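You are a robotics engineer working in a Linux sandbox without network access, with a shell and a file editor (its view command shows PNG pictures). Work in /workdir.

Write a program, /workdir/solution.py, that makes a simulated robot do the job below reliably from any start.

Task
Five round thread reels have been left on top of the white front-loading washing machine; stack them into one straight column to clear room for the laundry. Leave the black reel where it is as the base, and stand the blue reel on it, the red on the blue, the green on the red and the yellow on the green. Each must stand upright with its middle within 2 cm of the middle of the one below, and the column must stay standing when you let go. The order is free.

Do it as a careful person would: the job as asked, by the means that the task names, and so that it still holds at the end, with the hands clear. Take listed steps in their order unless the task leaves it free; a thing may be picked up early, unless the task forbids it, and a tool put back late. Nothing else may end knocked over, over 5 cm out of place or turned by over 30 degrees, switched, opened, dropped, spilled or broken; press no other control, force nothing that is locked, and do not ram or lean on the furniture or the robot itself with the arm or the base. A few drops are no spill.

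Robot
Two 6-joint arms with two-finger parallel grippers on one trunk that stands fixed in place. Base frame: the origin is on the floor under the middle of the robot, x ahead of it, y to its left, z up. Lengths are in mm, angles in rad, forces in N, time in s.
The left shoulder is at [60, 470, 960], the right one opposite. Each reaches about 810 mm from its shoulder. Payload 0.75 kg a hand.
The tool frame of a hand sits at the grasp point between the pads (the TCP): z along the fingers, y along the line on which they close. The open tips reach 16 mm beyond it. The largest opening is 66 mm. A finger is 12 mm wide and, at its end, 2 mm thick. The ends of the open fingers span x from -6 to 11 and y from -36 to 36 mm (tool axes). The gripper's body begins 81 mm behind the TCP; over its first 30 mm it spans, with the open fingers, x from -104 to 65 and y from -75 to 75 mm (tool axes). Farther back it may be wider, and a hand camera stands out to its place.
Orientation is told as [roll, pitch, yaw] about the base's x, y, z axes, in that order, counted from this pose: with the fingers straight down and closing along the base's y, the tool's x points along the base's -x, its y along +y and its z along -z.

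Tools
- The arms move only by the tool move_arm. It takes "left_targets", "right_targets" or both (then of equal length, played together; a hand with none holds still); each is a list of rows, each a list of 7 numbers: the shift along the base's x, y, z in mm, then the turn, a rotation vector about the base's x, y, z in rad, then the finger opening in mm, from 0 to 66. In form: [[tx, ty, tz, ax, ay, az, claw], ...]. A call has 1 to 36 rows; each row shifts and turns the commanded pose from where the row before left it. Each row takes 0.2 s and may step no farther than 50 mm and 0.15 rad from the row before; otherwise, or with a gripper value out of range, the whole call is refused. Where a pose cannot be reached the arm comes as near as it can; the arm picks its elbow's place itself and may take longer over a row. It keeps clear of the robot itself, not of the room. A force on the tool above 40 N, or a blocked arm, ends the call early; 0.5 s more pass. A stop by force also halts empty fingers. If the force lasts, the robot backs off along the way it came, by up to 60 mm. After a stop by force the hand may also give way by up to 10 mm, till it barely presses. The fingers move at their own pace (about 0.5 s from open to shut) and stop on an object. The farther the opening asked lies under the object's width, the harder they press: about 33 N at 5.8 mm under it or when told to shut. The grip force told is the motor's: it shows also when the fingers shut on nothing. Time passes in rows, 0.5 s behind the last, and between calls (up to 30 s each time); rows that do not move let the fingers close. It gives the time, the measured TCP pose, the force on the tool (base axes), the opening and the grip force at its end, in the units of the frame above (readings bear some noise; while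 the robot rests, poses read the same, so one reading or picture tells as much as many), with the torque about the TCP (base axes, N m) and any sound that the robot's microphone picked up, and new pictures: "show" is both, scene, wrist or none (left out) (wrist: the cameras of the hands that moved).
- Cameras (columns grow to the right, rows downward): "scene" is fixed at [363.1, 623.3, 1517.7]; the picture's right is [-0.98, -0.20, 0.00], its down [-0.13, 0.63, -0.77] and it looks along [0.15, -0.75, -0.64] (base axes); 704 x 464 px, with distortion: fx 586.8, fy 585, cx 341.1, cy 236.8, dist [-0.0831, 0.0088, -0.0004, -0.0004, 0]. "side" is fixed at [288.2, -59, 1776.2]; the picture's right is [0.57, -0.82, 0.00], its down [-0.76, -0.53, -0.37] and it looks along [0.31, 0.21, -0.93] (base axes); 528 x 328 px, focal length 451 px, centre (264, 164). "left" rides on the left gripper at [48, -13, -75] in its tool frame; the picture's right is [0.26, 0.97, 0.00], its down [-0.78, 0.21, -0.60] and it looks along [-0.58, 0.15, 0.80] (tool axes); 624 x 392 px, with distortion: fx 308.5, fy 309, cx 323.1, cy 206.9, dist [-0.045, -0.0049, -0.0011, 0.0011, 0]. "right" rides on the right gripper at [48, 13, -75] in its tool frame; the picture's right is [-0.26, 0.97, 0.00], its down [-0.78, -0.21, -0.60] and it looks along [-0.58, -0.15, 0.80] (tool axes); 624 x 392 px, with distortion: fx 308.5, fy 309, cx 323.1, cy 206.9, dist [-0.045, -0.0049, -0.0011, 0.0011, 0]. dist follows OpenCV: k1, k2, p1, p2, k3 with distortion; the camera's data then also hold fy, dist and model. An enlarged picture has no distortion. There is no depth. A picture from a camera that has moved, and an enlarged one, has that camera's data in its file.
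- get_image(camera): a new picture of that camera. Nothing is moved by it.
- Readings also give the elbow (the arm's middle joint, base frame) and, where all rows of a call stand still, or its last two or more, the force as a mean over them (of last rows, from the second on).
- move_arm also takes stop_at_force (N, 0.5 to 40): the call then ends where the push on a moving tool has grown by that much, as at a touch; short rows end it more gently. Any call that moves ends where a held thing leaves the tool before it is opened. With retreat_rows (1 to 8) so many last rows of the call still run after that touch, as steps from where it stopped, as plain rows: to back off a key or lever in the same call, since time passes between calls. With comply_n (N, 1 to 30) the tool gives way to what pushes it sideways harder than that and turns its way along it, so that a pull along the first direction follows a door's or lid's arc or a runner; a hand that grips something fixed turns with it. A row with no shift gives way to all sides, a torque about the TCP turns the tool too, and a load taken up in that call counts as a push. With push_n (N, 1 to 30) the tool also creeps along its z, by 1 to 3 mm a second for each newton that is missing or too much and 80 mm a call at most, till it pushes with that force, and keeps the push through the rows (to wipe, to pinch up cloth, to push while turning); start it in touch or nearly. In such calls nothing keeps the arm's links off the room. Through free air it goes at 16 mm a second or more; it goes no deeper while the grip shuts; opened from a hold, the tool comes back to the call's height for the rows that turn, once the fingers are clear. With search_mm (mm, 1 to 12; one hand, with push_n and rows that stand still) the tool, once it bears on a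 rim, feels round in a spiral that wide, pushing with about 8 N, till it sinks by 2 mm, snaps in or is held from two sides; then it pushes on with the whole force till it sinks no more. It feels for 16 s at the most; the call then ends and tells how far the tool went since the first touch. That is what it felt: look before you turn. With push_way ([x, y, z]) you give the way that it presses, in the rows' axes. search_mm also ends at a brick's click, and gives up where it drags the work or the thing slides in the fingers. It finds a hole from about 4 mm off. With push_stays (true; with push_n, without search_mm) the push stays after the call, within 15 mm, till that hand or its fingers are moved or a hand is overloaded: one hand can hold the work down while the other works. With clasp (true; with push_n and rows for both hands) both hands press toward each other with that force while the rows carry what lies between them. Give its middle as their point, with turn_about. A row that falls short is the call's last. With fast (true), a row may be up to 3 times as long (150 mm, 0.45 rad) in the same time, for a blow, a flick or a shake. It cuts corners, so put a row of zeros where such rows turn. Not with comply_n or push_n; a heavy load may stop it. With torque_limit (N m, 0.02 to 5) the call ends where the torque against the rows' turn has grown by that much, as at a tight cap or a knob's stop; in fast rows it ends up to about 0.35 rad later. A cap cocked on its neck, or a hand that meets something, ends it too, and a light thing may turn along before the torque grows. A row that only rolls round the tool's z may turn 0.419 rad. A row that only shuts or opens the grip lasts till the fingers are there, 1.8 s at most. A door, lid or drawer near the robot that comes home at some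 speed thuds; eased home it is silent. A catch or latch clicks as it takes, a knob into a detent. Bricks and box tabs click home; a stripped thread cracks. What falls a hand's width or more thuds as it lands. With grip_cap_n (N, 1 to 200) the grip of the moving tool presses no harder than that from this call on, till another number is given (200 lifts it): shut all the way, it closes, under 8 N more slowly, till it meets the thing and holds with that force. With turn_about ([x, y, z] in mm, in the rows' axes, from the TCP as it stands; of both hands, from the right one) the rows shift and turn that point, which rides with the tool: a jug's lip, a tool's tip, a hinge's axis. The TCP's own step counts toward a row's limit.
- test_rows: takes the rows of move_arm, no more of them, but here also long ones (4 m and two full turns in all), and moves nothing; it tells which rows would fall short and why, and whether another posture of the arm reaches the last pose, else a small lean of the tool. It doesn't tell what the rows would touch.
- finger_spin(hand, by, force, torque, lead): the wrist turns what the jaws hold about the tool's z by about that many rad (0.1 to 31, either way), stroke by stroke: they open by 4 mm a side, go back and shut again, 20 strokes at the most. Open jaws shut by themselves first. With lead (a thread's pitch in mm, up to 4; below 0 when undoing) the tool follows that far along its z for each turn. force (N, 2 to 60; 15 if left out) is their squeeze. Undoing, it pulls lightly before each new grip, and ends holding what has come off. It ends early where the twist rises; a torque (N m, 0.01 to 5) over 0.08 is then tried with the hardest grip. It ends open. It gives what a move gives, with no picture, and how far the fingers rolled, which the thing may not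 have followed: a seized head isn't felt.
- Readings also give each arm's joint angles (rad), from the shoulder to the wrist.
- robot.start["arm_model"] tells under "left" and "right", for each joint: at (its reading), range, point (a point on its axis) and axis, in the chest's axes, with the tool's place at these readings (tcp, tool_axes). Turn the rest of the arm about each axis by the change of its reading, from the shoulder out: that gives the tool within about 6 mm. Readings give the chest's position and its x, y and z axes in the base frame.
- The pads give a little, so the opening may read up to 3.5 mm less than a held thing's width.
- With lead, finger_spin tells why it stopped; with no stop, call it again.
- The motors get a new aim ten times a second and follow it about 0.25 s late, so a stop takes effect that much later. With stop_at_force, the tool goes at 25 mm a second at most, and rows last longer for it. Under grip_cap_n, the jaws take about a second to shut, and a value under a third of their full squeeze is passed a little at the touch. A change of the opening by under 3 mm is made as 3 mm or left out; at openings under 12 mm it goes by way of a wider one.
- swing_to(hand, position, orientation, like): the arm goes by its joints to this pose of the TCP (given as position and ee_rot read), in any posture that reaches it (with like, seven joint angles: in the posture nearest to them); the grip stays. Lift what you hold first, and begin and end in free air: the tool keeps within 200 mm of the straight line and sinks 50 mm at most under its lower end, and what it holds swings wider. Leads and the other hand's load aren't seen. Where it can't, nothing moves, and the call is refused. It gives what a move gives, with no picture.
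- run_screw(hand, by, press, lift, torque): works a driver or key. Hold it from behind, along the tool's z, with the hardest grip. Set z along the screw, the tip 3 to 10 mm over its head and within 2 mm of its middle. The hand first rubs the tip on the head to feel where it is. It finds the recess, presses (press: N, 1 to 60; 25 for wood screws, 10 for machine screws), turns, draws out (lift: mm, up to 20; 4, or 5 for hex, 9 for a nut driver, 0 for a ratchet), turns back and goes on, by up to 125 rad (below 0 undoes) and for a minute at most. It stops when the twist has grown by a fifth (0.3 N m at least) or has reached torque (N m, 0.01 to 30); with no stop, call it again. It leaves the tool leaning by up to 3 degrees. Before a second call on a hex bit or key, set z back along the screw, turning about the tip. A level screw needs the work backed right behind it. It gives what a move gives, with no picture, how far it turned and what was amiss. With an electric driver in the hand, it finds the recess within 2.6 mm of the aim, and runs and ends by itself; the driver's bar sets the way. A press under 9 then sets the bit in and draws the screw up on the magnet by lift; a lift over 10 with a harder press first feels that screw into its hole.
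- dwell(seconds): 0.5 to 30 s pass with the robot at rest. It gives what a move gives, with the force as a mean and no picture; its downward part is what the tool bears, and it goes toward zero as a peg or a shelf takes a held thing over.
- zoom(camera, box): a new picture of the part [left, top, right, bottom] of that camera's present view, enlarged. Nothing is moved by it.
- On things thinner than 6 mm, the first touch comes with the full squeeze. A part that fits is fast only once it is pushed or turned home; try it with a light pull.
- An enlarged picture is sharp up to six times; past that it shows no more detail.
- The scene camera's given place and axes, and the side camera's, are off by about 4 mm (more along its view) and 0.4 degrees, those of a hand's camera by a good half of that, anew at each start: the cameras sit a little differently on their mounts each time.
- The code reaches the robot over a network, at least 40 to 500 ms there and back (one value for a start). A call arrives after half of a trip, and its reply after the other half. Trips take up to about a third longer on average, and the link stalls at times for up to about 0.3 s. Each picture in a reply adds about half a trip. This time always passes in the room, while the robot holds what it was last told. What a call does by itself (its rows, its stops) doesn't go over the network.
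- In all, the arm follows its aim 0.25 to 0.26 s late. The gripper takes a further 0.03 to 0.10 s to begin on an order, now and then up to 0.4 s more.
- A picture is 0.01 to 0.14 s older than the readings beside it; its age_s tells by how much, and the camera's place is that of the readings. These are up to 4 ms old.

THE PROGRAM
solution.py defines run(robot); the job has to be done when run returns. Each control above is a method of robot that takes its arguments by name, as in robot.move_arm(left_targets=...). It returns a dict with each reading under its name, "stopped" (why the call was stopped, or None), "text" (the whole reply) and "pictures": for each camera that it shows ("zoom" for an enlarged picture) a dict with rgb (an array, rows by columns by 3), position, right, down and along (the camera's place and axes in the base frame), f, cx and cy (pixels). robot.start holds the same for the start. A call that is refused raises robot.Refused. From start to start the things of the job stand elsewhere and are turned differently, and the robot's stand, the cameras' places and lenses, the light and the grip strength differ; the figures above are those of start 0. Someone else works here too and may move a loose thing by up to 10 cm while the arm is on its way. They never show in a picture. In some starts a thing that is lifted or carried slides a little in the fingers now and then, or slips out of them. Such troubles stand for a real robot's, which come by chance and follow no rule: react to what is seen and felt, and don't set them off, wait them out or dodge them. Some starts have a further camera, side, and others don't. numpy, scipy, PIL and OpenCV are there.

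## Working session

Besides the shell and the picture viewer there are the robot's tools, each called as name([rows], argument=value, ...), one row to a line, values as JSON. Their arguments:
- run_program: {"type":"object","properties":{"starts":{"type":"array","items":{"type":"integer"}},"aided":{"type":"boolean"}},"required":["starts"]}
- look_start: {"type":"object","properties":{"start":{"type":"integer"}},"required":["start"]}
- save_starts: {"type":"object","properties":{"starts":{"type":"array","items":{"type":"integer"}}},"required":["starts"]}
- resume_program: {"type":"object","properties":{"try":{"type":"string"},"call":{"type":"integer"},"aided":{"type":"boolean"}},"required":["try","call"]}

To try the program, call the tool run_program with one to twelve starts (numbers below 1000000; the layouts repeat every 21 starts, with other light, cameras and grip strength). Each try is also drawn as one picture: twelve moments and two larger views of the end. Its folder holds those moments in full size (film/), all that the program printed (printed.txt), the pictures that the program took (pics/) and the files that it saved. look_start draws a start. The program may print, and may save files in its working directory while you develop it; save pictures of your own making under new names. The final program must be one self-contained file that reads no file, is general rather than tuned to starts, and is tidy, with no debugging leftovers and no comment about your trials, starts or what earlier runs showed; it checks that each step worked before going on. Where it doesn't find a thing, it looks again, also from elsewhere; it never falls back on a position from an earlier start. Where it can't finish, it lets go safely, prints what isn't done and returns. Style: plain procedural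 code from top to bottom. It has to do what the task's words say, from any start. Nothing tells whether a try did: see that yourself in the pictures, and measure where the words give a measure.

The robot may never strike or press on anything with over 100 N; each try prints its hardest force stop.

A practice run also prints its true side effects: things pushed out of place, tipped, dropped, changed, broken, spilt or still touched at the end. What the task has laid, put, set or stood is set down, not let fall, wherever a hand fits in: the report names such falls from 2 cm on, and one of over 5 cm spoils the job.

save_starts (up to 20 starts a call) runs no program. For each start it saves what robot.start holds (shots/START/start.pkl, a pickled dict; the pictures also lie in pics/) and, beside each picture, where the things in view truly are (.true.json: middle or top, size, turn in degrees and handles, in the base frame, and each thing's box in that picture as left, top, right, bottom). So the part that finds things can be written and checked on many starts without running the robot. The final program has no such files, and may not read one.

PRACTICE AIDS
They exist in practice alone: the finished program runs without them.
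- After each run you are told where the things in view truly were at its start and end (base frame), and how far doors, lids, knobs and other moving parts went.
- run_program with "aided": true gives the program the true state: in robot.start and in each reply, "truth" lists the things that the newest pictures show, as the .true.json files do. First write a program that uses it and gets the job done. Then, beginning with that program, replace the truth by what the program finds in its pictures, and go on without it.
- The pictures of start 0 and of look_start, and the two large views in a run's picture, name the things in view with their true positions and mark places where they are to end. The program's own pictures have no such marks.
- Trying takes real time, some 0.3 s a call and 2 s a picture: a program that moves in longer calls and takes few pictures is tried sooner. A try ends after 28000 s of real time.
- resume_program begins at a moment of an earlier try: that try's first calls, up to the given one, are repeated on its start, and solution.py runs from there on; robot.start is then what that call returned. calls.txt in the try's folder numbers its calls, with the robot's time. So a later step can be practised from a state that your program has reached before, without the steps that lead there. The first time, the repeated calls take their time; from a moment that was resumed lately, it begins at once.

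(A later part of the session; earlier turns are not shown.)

run_program(starts=[353641,142440,341454,495518,157911,731561,344849,513778,42006,859362])

```text
start 353641: the program ran to its end; ended at 607 s after 317 calls; force stops 0; side effects: none; picture: runs/033_start353641/film.png
truly, at the start (base frame, mm): thread reel middle [540.0, 211.0, 877.0], turned -92.0 degrees; thread reel middle [603.0, 50.0, 877.0], turned 122.0 degrees; thread reel middle [559.0, -60.0, 877.0], turned -93.0 degrees; thread reel middle [652.0, 199.0, 877.0], turned 152.0 degrees; thread reel middle [664.0, -45.0, 877.0], turned 5.0 degrees; cork middle [480.0, -130.0, 865.0], turned -90.0 degrees; washing machine program dial middle [372.0, -25.0, 776.0], turned to 0.0 degrees (shut 0.0, open 315.0); washing machine power button middle [380.0, -180.0, 760.0], slid to -0.0 (shut 0.0, open 2.0); washing machine start button middle [380.0, -285.0, 760.0], slid to -0.0 (shut 0.0, open 2.0); washing machine soap drawer middle [463.0, 155.0, 770.0], slid to 0.0 (shut 0.0, open 200.0)
truly, at the end (base frame, mm): thread reel middle [603.0, 49.0, 932.0], turned -71.0 degrees; thread reel middle [603.0, 50.0, 877.0], turned 123.0 degrees; thread reel middle [604.0, 48.0, 987.0], turned -94.0 degrees; thread reel middle [604.0, 48.0, 1042.0], turned 170.0 degrees; thread reel middle [607.0, 48.0, 1097.0], turned -27.0 degrees; cork middle [480.0, -130.0, 865.0], turned -90.0 degrees; washing machine program dial middle [372.0, -25.0, 776.0], turned to 0.0 degrees (shut 0.0, open 315.0); washing machine power button middle [380.0, -180.0, 760.0], slid to -0.0 (shut 0.0, open 2.0); washing machine start button middle [380.0, -285.0, 760.0], slid to -0.0 (shut 0.0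, open 2.0); washing machine soap drawer middle [463.0, 155.0, 770.0], slid to 0.0 (shut 0.0, open 200.0)
truly, parts that move: washing machine program dial turns from 0 (shut) to 315 (open) degrees: 0 at the start, 0 to 0 on the way, 0 at the end; washing machine power button slides from 0 (shut) to 2 (open) mm: -0 at the start, -0 to -0 on the way, -0 at the end; washing machine start button slides from 0 (shut) to 2 (open) mm: -0 at the start, -0 to -0 on the way, -0 at the end; washing machine soap drawer slides from 0 (shut) to 200 (open) mm: 0 at the start, 0 to 0 on the way, 0 at the end; spin dryer lid turns from 0 (shut) to 92 (open) degrees: -0 at the start, -0 to -0 on the way, -0 at the end; spin dryer lock lever turns from 0 (shut) to 60 (open) degrees: -0 at the start, -0 to -0 on the way, -0 at the end; spin dryer power switch turns from 0 (shut) to 60 (open) degrees: -0 at the start, -0 to -0 on the way, -0 at the end
done: the five reels stand in one column

start 142440: the program ran to its end; ended at 389 s after 220 calls; force stops 0; side effects: none; picture: runs/033_start142440/film.png
truly, at the start (base frame, mm): thread reel middle [494.0, 73.0, 877.0], turned 107.0 degrees; thread reel middle [548.0, -26.0, 877.0], turned -79.0 degrees; thread reel middle [478.0, -168.0, 877.0], turned 114.0 degrees; thread reel middle [616.0, 100.0, 877.0], turned -147.0 degrees; thread reel middle [610.0, -160.0, 877.0], turned -17.0 degrees; cork middle [448.0, -250.0, 865.0], turned -90.0 degrees; washing machine program dial middle [372.0, -25.0, 776.0], turned to 0.0 degrees (shut 0.0, open 315.0); washing machine power button middle [380.0, -180.0, 760.0], slid to -0.0 (shut 0.0, open 2.0); washing machine start button middle [380.0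, -285.0, 760.0], slid to -0.0 (shut 0.0, open 2.0); spin dryer lid middle [675.0, 570.0, 808.0], turned to -0.0 degrees (shut 0.0, open 92.0); washing machine soap drawer middle [463.0, 155.0, 770.0], slid to 0.0 (shut 0.0, open 200.0)
truly, at the end (base frame, mm): thread reel middle [548.0, -29.0, 932.0], turned 88.0 degrees; thread reel middle [548.0, -26.0, 877.0], turned -79.0 degrees; thread reel middle [547.0, -30.0, 987.0], turned 169.0 degrees; thread reel middle [548.0, -27.0, 1042.0], turned -138.0 degrees; thread reel middle [551.0, -24.0, 1097.0], turned 25.0 degrees; cork middle [448.0, -250.0, 865.0], turned -90.0 degrees; washing machine program dial middle [372.0, -25.0, 776.0], turned to 0.0 degrees (shut 0.0, open 315.0); washing machine power button middle [380.0, -180.0, 760.0], slid to -0.0 (shut 0.0, open 2.0); washing machine start button middle [380.0, -285.0, 760.0], slid to -0.0 (shut 0.0, open 2.0); spin dryer lid middle [675.0, 570.0, 808.0], turned to -0.0 degrees (shut 0.0, open 92.0); washing machine soap drawer middle [463.0, 155.0, 770.0], slid to 0.0 (shut 0.0, open 200.0)
truly, parts that move: washing machine program dial turns from 0 (shut) to 315 (open) degrees: 0 at the start, 0 to 0 on the way, 0 at the end; washing machine power button slides from 0 (shut) to 2 (open) mm: -0 at the start, -0 to -0 on the way, -0 at the end; washing machine start button slides from 0 (shut) to 2 (open) mm: -0 at the start, -0 to -0 on the way, -0 at the end; spin dryer lid turns from 0 (shut) to 92 (open) degrees: -0 at the start, -0 to -0 on the way, -0 at the end; washing machine soap drawer slides from 0 (shut) to 200 (open) mm: 0 at the start, 0 to 0 on the way, 0 at the end; spin dryer power switch turns from 0 (shut) to 60 (open) degrees: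 -0 at the start, -0 to -0 on the way, -0 at the end; extractor fan power switch turns from 0 (shut) to 60 (open) degrees: -0 at the start, -0 to -0 on the way, -0 at the end
done: the five reels stand in one column

start 341454: the program ran to its end; ended at 427 s after 272 calls; force stops 0; side effects: none; picture: runs/033_start341454/film.png
truly, at the start (base frame, mm): thread reel middle [536.0, 32.0, 877.0], turned 60.0 degrees; thread reel middle [617.0, -98.0, 877.0], turned -98.0 degrees; thread reel middle [533.0, -230.0, 877.0], turned -154.0 degrees; thread reel middle [637.0, 72.0, 877.0], turned -54.0 degrees; thread reel middle [638.0, -200.0, 877.0], turned 46.0 degrees; cork middle [480.0, -293.0, 865.0], turned -90.0 degrees; washing machine program dial middle [372.0, -25.0, 776.0], turned to 0.0 degrees (shut 0.0, open 315.0); washing machine soap drawer middle [463.0, 156.0, 770.0], slid to 0.0 (shut 0.0, open 200.0); washing machine power button middle [380.0, -180.0, 760.0], slid to -0.0 (shut 0.0, open 2.0); washing machine start button middle [380.0, -285.0, 760.0], slid to -0.0 (shut 0.0, open 2.0)
truly, at the end (base frame, mm): thread reel middle [616.0, -95.0, 932.0], turned 53.0 degrees; thread reel middle [617.0, -98.0, 877.0], turned -98.0 degrees; thread reel middle [617.0, -94.0, 987.0], turned -75.0 degrees; thread reel middle [618.0, -93.0, 1042.0], turned -53.0 degrees; thread reel middle [621.0, -92.0, 1097.0], turned 77.0 degrees; cork middle [480.0, -293.0, 865.0], turned -90.0 degrees; washing machine program dial middle [372.0, -25.0, 776.0], turned to 0.0 degrees (shut 0.0, open 315.0); washing machine soap drawer middle [463.0, 156.0, 770.0], slid to 0.0 (shut 0.0, open 200.0); washing machine power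 button middle [380.0, -180.0, 760.0], slid to -0.0 (shut 0.0, open 2.0); washing machine start button middle [380.0, -285.0, 760.0], slid to -0.0 (shut 0.0, open 2.0)
truly, parts that move: washing machine program dial turns from 0 (shut) to 315 (open) degrees: 0 at the start, 0 to 0 on the way, 0 at the end; washing machine soap drawer slides from 0 (shut) to 200 (open) mm: 0 at the start, 0 to 0 on the way, 0 at the end; washing machine power button slides from 0 (shut) to 2 (open) mm: -0 at the start, -0 to -0 on the way, -0 at the end; washing machine start button slides from 0 (shut) to 2 (open) mm: -0 at the start, -0 to -0 on the way, -0 at the end; extractor shutter lever turns from 0 (shut) to 60 (open) degrees: -0 at the start, -0 to -0 on the way, -0 at the end
done: the five reels stand in one column

start 495518: the program ran to its end; ended at 536 s after 283 calls; force stops 0; side effects: none; picture: runs/033_start495518/film.png
truly, at the start (base frame, mm): thread reel middle [521.0, 165.0, 877.0], turned 90.0 degrees; thread reel middle [586.0, 77.0, 877.0], turned -37.0 degrees; thread reel middle [519.0, -65.0, 877.0], turned 66.0 degrees; thread reel middle [650.0, 153.0, 877.0], turned -73.0 degrees; thread reel middle [650.0, -61.0, 877.0], turned -82.0 degrees; cork middle [480.0, -158.0, 865.0], turned -90.0 degrees; washing machine program dial middle [372.0, -75.0, 776.0], turned to 0.0 degrees (shut 0.0, open 315.0); washing machine power button middle [380.0, -230.0, 760.0], slid to -0.0 (shut 0.0, open 2.0); washing machine soap drawer middle [463.0, 106.0, 770.0], slid to 0.0 (shut 0.0, open 200.0)
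truly, at the end (base frame, mm): thread reel middle [586.0, 77.0, 932.0], turned 86.0 degrees; thread reel middle [586.0, 77.0, 877.0], turned -37.0 degrees; thread reel middle [588.0, 75.0, 987.0], turned 78.0 degrees; thread reel middle [589.0, 72.0, 1042.0], turned -61.0 degrees; thread reel middle [589.0, 71.0, 1097.0], turned -79.0 degrees; cork middle [480.0, -158.0, 865.0], turned -90.0 degrees; washing machine program dial middle [372.0, -75.0, 776.0], turned to 0.0 degrees (shut 0.0, open 315.0); washing machine power button middle [380.0, -230.0, 760.0], slid to -0.0 (shut 0.0, open 2.0); washing machine soap drawer middle [463.0, 106.0, 770.0], slid to 0.0 (shut 0.0, open 200.0)
truly, parts that move: washing machine program dial turns from 0 (shut) to 315 (open) degrees: 0 at the start, 0 to 0 on the way, 0 at the end; washing machine power button slides from 0 (shut) to 2 (open) mm: -0 at the start, -0 to -0 on the way, -0 at the end; washing machine soap drawer slides from 0 (shut) to 200 (open) mm: 0 at the start, 0 to 0 on the way, 0 at the end; spin dryer lid turns from 0 (shut) to 92 (open) degrees: -0 at the start, -0 to -0 on the way, -0 at the end; spin dryer lock lever turns from 0 (shut) to 60 (open) degrees: -0 at the start, -0 to -0 on the way, -0 at the end
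done: the five reels stand in one column

start 157911: the program ran to its end; ended at 557 s after 317 calls; force stops 0; side effects: none; picture: runs/033_start157911/film.png
truly, at the start (base frame, mm): thread reel middle [524.0, 190.0, 877.0], turned -31.0 degrees; thread reel middle [589.0, 68.0, 877.0], turned -25.0 degrees; thread reel middle [525.0, -157.0, 877.0], turned 20.0 degrees; thread reel middle [647.0, 186.0, 877.0], turned 162.0 degrees; thread reel middle [632.0, -186.0, 877.0], turned -41.0 degrees; cork middle [480.0, -209.0, 865.0], turned -90.0 degrees; washing machine program dial middle [372.0, -75.0, 776.0], turned to 0.0 degrees (shut 0.0, open 315.0); washing machine power button middle [380.0, -230.0, 760.0], slid to -0.0 (shut 0.0, open 2.0); washing machine start button middle [380.0, -335.0, 760.0], slid to -0.0 (shut 0.0, open 2.0); washing machine soap drawer middle [463.0, 105.0, 770.0], slid to 0.0 (shut 0.0, open 200.0)
truly, at the end (base frame, mm): thread reel middle [589.0, 67.0, 932.0], turned 4.0 degrees; thread reel middle [589.0, 68.0, 877.0], turned -25.0 degrees; thread reel middle [590.0, 66.0, 987.0], turned 19.0 degrees; thread reel middle [593.0, 65.0, 1042.0], turned 129.0 degrees; thread reel middle [594.0, 65.0, 1097.0], turned -48.0 degrees; washing machine program dial middle [372.0, -75.0, 776.0], turned to 0.0 degrees (shut 0.0, open 315.0); cork middle [480.0, -209.0, 865.0], turned -90.0 degrees; washing machine power button middle [380.0, -230.0, 760.0], slid to -0.0 (shut 0.0, open 2.0); washing machine start button middle [380.0, -335.0, 760.0], slid to -0.0 (shut 0.0, open 2.0); washing machine soap drawer middle [463.0, 105.0, 770.0], slid to 0.0 (shut 0.0, open 200.0)
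truly, parts that move: washing machine program dial turns from 0 (shut) to 315 (open) degrees: 0 at the start, 0 to 0 on the way, 0 at the end; washing machine power button slides from 0 (shut) to 2 (open) mm: -0 at the start, -0 to -0 on the way, -0 at the end; washing machine start button slides from 0 (shut) to 2 (open) mm: -0 at the start, -0 to -0 on the way, -0 at the end; washing machine soap drawer slides from 0 (shut) to 200 (open) mm: 0 at the start, 0 to 0 on the way, 0 at the end; spin dryer lid turns from 0 (shut) to 92 (open) degrees: -0 at the start, -0 to -0 on the way, -0 at the end; spin dryer lock lever turns from 0 (shut) to 60 (open) degrees: -0 at the start, -0 to -0 on the way, -0 at the end; spin dryer power switch turns from 0 (shut) to 60 (open) degrees: -0 at the start, -0 to -0 on the way, -0 at the end
done: the five reels stand in one column

start 731561: the program ran to its end; ended at 411 s after 270 calls; force stops 0; side effects: none; picture: runs/033_start731561/film.png
truly, at the start (base frame, mm): thread reel middle [467.0, 46.0, 877.0], turned -15.0 degrees; thread reel middle [523.0, -99.0, 877.0], turned -30.0 degrees; thread reel middle [470.0, -159.0, 877.0], turned -35.0 degrees; thread reel middle [592.0, 16.0, 877.0], turned 3.0 degrees; thread reel middle [588.0, -192.0, 877.0], turned 179.0 degrees; cork middle [422.0, -300.0, 865.0], turned -90.0 degrees; washing machine program dial middle [372.0, -75.0, 776.0], turned to 0.0 degrees (shut 0.0, open 315.0); washing machine power button middle [380.0, -230.0, 760.0], slid to -0.0 (shut 0.0, open 2.0); washing machine start button middle [380.0, -335.0, 760.0], slid to -0.0 (shut 0.0, open 2.0); spin dryer lid middle [675.0, 520.0, 808.0], turned to -0.0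 degrees (shut 0.0, open 92.0)
truly, at the end (base frame, mm): thread reel middle [525.0, -101.0, 932.0], turned -36.0 degrees; thread reel middle [523.0, -99.0, 877.0], turned -30.0 degrees; thread reel middle [523.0, -101.0, 987.0], turned -6.0 degrees; thread reel middle [521.0, -100.0, 1042.0], turned -13.0 degrees; thread reel middle [523.0, -99.0, 1097.0], turned 160.0 degrees; cork middle [422.0, -300.0, 865.0], turned -90.0 degrees; washing machine program dial middle [372.0, -75.0, 776.0], turned to 0.0 degrees (shut 0.0, open 315.0); washing machine power button middle [380.0, -230.0, 760.0], slid to -0.0 (shut 0.0, open 2.0); washing machine start button middle [380.0, -335.0, 760.0], slid to -0.0 (shut 0.0, open 2.0); spin dryer lid middle [675.0, 520.0, 808.0], turned to -0.0 degrees (shut 0.0, open 92.0)
truly, parts that move: washing machine program dial turns from 0 (shut) to 315 (open) degrees: 0 at the start, 0 to 0 on the way, 0 at the end; washing machine power button slides from 0 (shut) to 2 (open) mm: -0 at the start, -0 to -0 on the way, -0 at the end; washing machine start button slides from 0 (shut) to 2 (open) mm: -0 at the start, -0 to -0 on the way, -0 at the end; spin dryer lid turns from 0 (shut) to 92 (open) degrees: -0 at the start, -0 to -0 on the way, -0 at the end; washing machine soap drawer slides from 0 (shut) to 200 (open) mm: 0 at the start, 0 to 0 on the way, 0 at the end; washing machine drum turns from 0 (shut) to 120 (open) degrees: 0 at the start, 0 to 0 on the way, 0 at the end
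done: the five reels stand in one column

start 344849: the program ran to its end; ended at 435 s after 260 calls; force stops 0; side effects: none; picture: runs/033_start344849/film.png
truly, at the start (base frame, mm): thread reel middle [534.0, 62.0, 877.0], turned 19.0 degrees; thread reel middle [588.0, -42.0, 877.0], turned -33.0 degrees; thread reel middle [514.0, -190.0, 877.0], turned -31.0 degrees; thread reel middle [648.0, 38.0, 877.0], turned -105.0 degrees; thread reel middle [638.0, -202.0, 877.0], turned -80.0 degrees; cork middle [480.0, -293.0, 865.0], turned -90.0 degrees; washing machine power button middle [380.0, -180.0, 760.0], slid to -0.0 (shut 0.0, open 2.0); washing machine start button middle [380.0, -285.0, 760.0], slid to -0.0 (shut 0.0, open 2.0); washing machine program dial middle [372.0, -25.0, 776.0], turned to 0.0 degrees (shut 0.0, open 315.0); spin dryer lid middle [675.0, 570.0, 808.0], turned to -0.0 degrees (shut 0.0, open 92.0)
truly, at the end (base frame, mm): thread reel middle [585.0, -42.0, 932.0], turned 3.0 degrees; thread reel middle [588.0, -42.0, 877.0], turned -33.0 degrees; thread reel middle [587.0, -42.0, 987.0], turned -4.0 degrees; thread reel middle [590.0, -41.0, 1042.0], turned -37.0 degrees; thread reel middle [591.0, -39.0, 1097.0], turned -35.0 degrees; cork middle [480.0, -293.0, 865.0], turned -90.0 degrees; washing machine power button middle [380.0, -180.0, 760.0], slid to -0.0 (shut 0.0, open 2.0); washing machine start button middle [380.0, -285.0, 760.0], slid to -0.0 (shut 0.0, open 2.0); washing machine program dial middle [372.0, -25.0, 776.0], turned to 0.0 degrees (shut 0.0, open 315.0); spin dryer lid middle [675.0, 570.0, 808.0], turned to -0.0 degrees (shut 0.0, open 92.0)
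truly, parts that move: washing machine power button slides from 0 (shut) to 2 (open) mm: -0 at the start, -0 to -0 on the way, -0 at the end; washing machine start button slides from 0 (shut) to 2 (open) mm: -0 at the start, -0 to -0 on the way, -0 at the end; washing machine program dial turns from 0 (shut) to 315 (open) degrees: 0 at the start, 0 to 0 on the way, 0 at the end; spin dryer lid turns from 0 (shut) to 92 (open) degrees: -0 at the start, -0 to -0 on the way, -0 at the end; washing machine soap drawer slides from 0 (shut) to 200 (open) mm: 0 at the start, 0 to 0 on the way, 0 at the end
done: the five reels stand in one column

start 513778: the program ran to its end; ended at 425 s after 269 calls; force stops 0; side effects: none; picture: runs/033_start513778/film.png
truly, at the start (base frame, mm): thread reel middle [519.0, 117.0, 877.0], turned -162.0 degrees; thread reel middle [585.0, -121.0, 877.0], turned -69.0 degrees; thread reel middle [523.0, -235.0, 877.0], turned 176.0 degrees; thread reel middle [633.0, 89.0, 877.0], turned -160.0 degrees; thread reel middle [637.0, -216.0, 877.0], turned -155.0 degrees; cork middle [480.0, -281.0, 865.0], turned -90.0 degrees; washing machine program dial middle [372.0, -25.0, 776.0], turned to 0.0 degrees (shut 0.0, open 315.0); washing machine power button middle [380.0, -180.0, 760.0], slid to -0.0 (shut 0.0, open 2.0); washing machine start button middle [380.0, -285.0, 760.0], slid to -0.0 (shut 0.0, open 2.0); washing machine soap drawer middle [463.0, 155.0, 770.0], slid to 0.0 (shut 0.0, open 200.0)
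truly, at the end (base frame, mm): thread reel middle [585.0, -119.0, 932.0], turned -161.0 degrees; thread reel middle [585.0, -121.0, 877.0], turned -69.0 degrees; thread reel middle [585.0, -121.0, 987.0], turned 167.0 degrees; thread reel middle [585.0, -122.0, 1042.0], turned 166.0 degrees; thread reel middle [584.0, -122.0, 1097.0], turned -163.0 degrees; cork middle [480.0, -281.0, 865.0], turned -90.0 degrees; washing machine program dial middle [372.0, -25.0, 776.0], turned to 0.0 degrees (shut 0.0, open 315.0); washing machine power button middle [380.0, -180.0, 760.0], slid to -0.0 (shut 0.0, open 2.0); washing machine start button middle [380.0, -285.0, 760.0], slid to -0.0 (shut 0.0, open 2.0); washing machine soap drawer middle [463.0, 155.0, 770.0], slid to 0.0 (shut 0.0, open 200.0)
truly, parts that move: washing machine program dial turns from 0 (shut) to 315 (open) degrees: 0 at the start, 0 to 0 on the way, 0 at the end; washing machine power button slides from 0 (shut) to 2 (open) mm: -0 at the start, -0 to -0 on the way, -0 at the end; washing machine start button slides from 0 (shut) to 2 (open) mm: -0 at the start, -0 to -0 on the way, -0 at the end; washing machine soap drawer slides from 0 (shut) to 200 (open) mm: 0 at the start, 0 to 0 on the way, 0 at the end
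done: the five reels stand in one column

start 42006: the program ran to its end; ended at 425 s after 223 calls; force stops 0; side effects: none; picture: runs/033_start42006/film.png
truly, at the start (base frame, mm): thread reel middle [534.0, 39.0, 877.0], turned 175.0 degrees; thread reel middle [605.0, -11.0, 877.0], turned 158.0 degrees; thread reel middle [542.0, -107.0, 877.0], turned -19.0 degrees; thread reel middle [634.0, 63.0, 877.0], turned 102.0 degrees; thread reel middle [640.0, -131.0, 877.0], turned -164.0 degrees; cork middle [480.0, -249.0, 865.0], turned -90.0 degrees; washing machine program dial middle [372.0, -75.0, 776.0], turned to 0.0 degrees (shut 0.0, open 315.0); washing machine soap drawer middle [463.0, 106.0, 770.0], slid to 0.0 (shut 0.0, open 200.0); washing machine power button middle [380.0, -230.0, 760.0], slid to -0.0 (shut 0.0, open 2.0)
truly, at the end (base frame, mm): thread reel middle [605.0, -9.0, 932.0], turned 178.0 degrees; thread reel middle [605.0, -11.0, 877.0], turned 158.0 degrees; thread reel middle [607.0, -9.0, 987.0], turned -5.0 degrees; thread reel middle [607.0, -10.0, 1042.0], turned 115.0 degrees; thread reel middle [608.0, -10.0, 1097.0], turned -133.0 degrees; cork middle [480.0, -249.0, 865.0], turned -90.0 degrees; washing machine program dial middle [372.0, -75.0, 776.0], turned to 0.0 degrees (shut 0.0, open 315.0); washing machine soap drawer middle [463.0, 106.0, 770.0], slid to 0.0 (shut 0.0, open 200.0); washing machine power button middle [380.0, -230.0, 760.0], slid to -0.0 (shut 0.0, open 2.0)
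truly, parts that move: washing machine program dial turns from 0 (shut) to 315 (open) degrees: 0 at the start, 0 to 0 on the way, 0 at the end; washing machine soap drawer slides from 0 (shut) to 200 (open) mm: 0 at the start, 0 to 0 on the way, 0 at the end; washing machine power button slides from 0 (shut) to 2 (open) mm: -0 at the start, -0 to -0 on the way, -0 at the end; spin dryer power switch turns from 0 (shut) to 60 (open) degrees: -0 at the start, -0 to -0 on the way, -0 at the end; spin dryer lid turns from 0 (shut) to 92 (open) degrees: -0 at the start, -0 to -0 on the way, -0 at the end; extractor shutter lever turns from 0 (shut) to 60 (open) degrees: -0 at the start, -0 to -0 on the way, -0 at the end
done: the five reels stand in one column

start 859362: the program ran to its end; ended at 483 s after 284 calls; force stops 0; side effects: none; picture: runs/033_start859362/film.png
truly, at the start (base frame, mm): thread reel middle [516.0, 212.0, 877.0], turned -73.0 degrees; thread reel middle [589.0, 24.0, 877.0], turned -98.0 degrees; thread reel middle [528.0, -104.0, 877.0], turned 92.0 degrees; thread reel middle [637.0, 216.0, 877.0], turned 111.0 degrees; thread reel middle [655.0, -143.0, 877.0], turned -61.0 degrees; cork middle [480.0, -168.0, 865.0], turned -90.0 degrees; washing machine program dial middle [372.0, -25.0, 776.0], turned to 0.0 degrees (shut 0.0, open 315.0); washing machine soap drawer middle [463.0, 155.0, 770.0], slid to 0.0 (shut 0.0, open 200.0); washing machine power button middle [380.0, -180.0, 760.0], slid to -0.0 (shut 0.0, open 2.0); washing machine start button middle [380.0, -285.0, 760.0], slid to -0.0 (shut 0.0, open 2.0)
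truly, at the end (base frame, mm): thread reel middle [589.0, 26.0, 932.0], turned -58.0 degrees; thread reel middle [589.0, 24.0, 877.0], turned -98.0 degrees; thread reel middle [590.0, 27.0, 987.0], turned 113.0 degrees; thread reel middle [592.0, 27.0, 1042.0], turned 116.0 degrees; thread reel middle [593.0, 24.0, 1097.0], turned 4.0 degrees; cork middle [480.0, -168.0, 865.0], turned -90.0 degrees; washing machine program dial middle [372.0, -25.0, 776.0], turned to 0.0 degrees (shut 0.0, open 315.0); washing machine power button middle [380.0, -180.0, 760.0], slid to -0.0 (shut 0.0, open 2.0); washing machine soap drawer middle [463.0, 155.0, 770.0], slid to 0.0 (shut 0.0, open 200.0)
truly, parts that move: washing machine program dial turns from 0 (shut) to 315 (open) degrees: 0 at the start, 0 to 0 on the way, 0 at the end; washing machine soap drawer slides from 0 (shut) to 200 (open) mm: 0 at the start, 0 to 0 on the way, 0 at the end; washing machine power button slides from 0 (shut) to 2 (open) mm: -0 at the start, -0 to -0 on the way, -0 at the end; washing machine start button slides from 0 (shut) to 2 (open) mm: -0 at the start, -0 to -0 on the way, -0 at the end; spin dryer lid turns from 0 (shut) to 92 (open) degrees: -0 at the start, -0 to -0 on the way, -0 at the end; spin dryer lock lever turns from 0 (shut) to 60 (open) degrees: -0 at the start, -0 to -0 on the way, -0 at the end
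done: the five reels stand in one column
```

```bash
cd /workdir; md5sum solution.py runs/032_start217970/solution.py runs/033_start859362/solution.py; d=runs/032_start217970
awk '{c=substr($4,1,1); if($4=="swing_to")c="H"; printf "%s%s", c, (c=="H"? "("$1","$2")\n":"")}' $d/calls.txt; echo
python - <<'E'
import cv2,glob,numpy as np
T=[]
for d in sorted(glob.glob('runs/03[23]_*')):
    f=sorted(glob.glob(d+'/film/*.png'))[-1]; t=cv2.resize(cv2.imread(f),(270,180),interpolation=cv2.INTER_AREA)
    cv2.putText(t,d.split('start')[1],(3,14),0,0.5,(0,255,255),1); T.append(t)
cv2.imwrite('/tmp/all_ends.png',np.vstack([np.hstack(T[i:i+7]) for i in (0,7,14)]))
E
```

```text
8a1bcab0785304a3eaac866462e69da3  solution.py
8a1bcab0785304a3eaac866462e69da3  runs/032_start217970/solution.py
8a1bcab0785304a3eaac866462e69da3  runs/033_start859362/solution.py
H(1,0.8)
H(2,1.6)
gzzzzzgzzzzzmgmggmggmgmgmmmgmgmggmggmmmmmgzmmmmgzmgmmmH(57,77.1)
gzzzzzmgmggmggmgmmgmmmmgmgmggmmggmmmmgzmmmmgzmgmmmH(108,166.8)
gzzzzzmgmggmggmgmmmgmmmgmgmggmmggmmmmmmmgzmgzmgzmgzmgmmmH(165,251.4)
gzzzzzmgmggmggmmgmgmmmmgmgmmgmmmmmmmmmmmgmmmH(210,336.0)
gzzzzzmgmggmggmgmmgmmmgmgmmggmggmmmmmmmmmmmmH(255,419.3)
gzzzzmgmmggmggmmmmmmgzmmmmgzmgzmgzmgmmmmH(296,489.6)
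gzzzzz
```

View /tmp/all_ends.png

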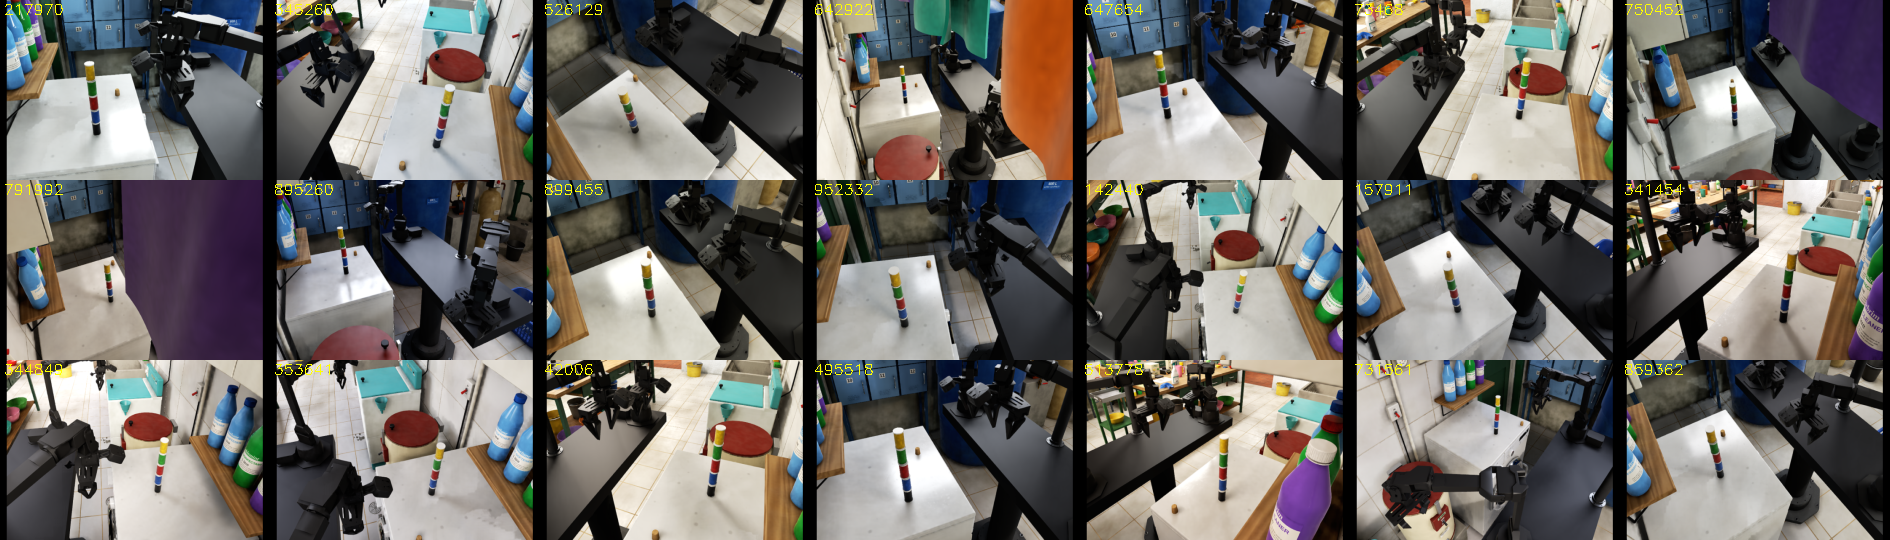

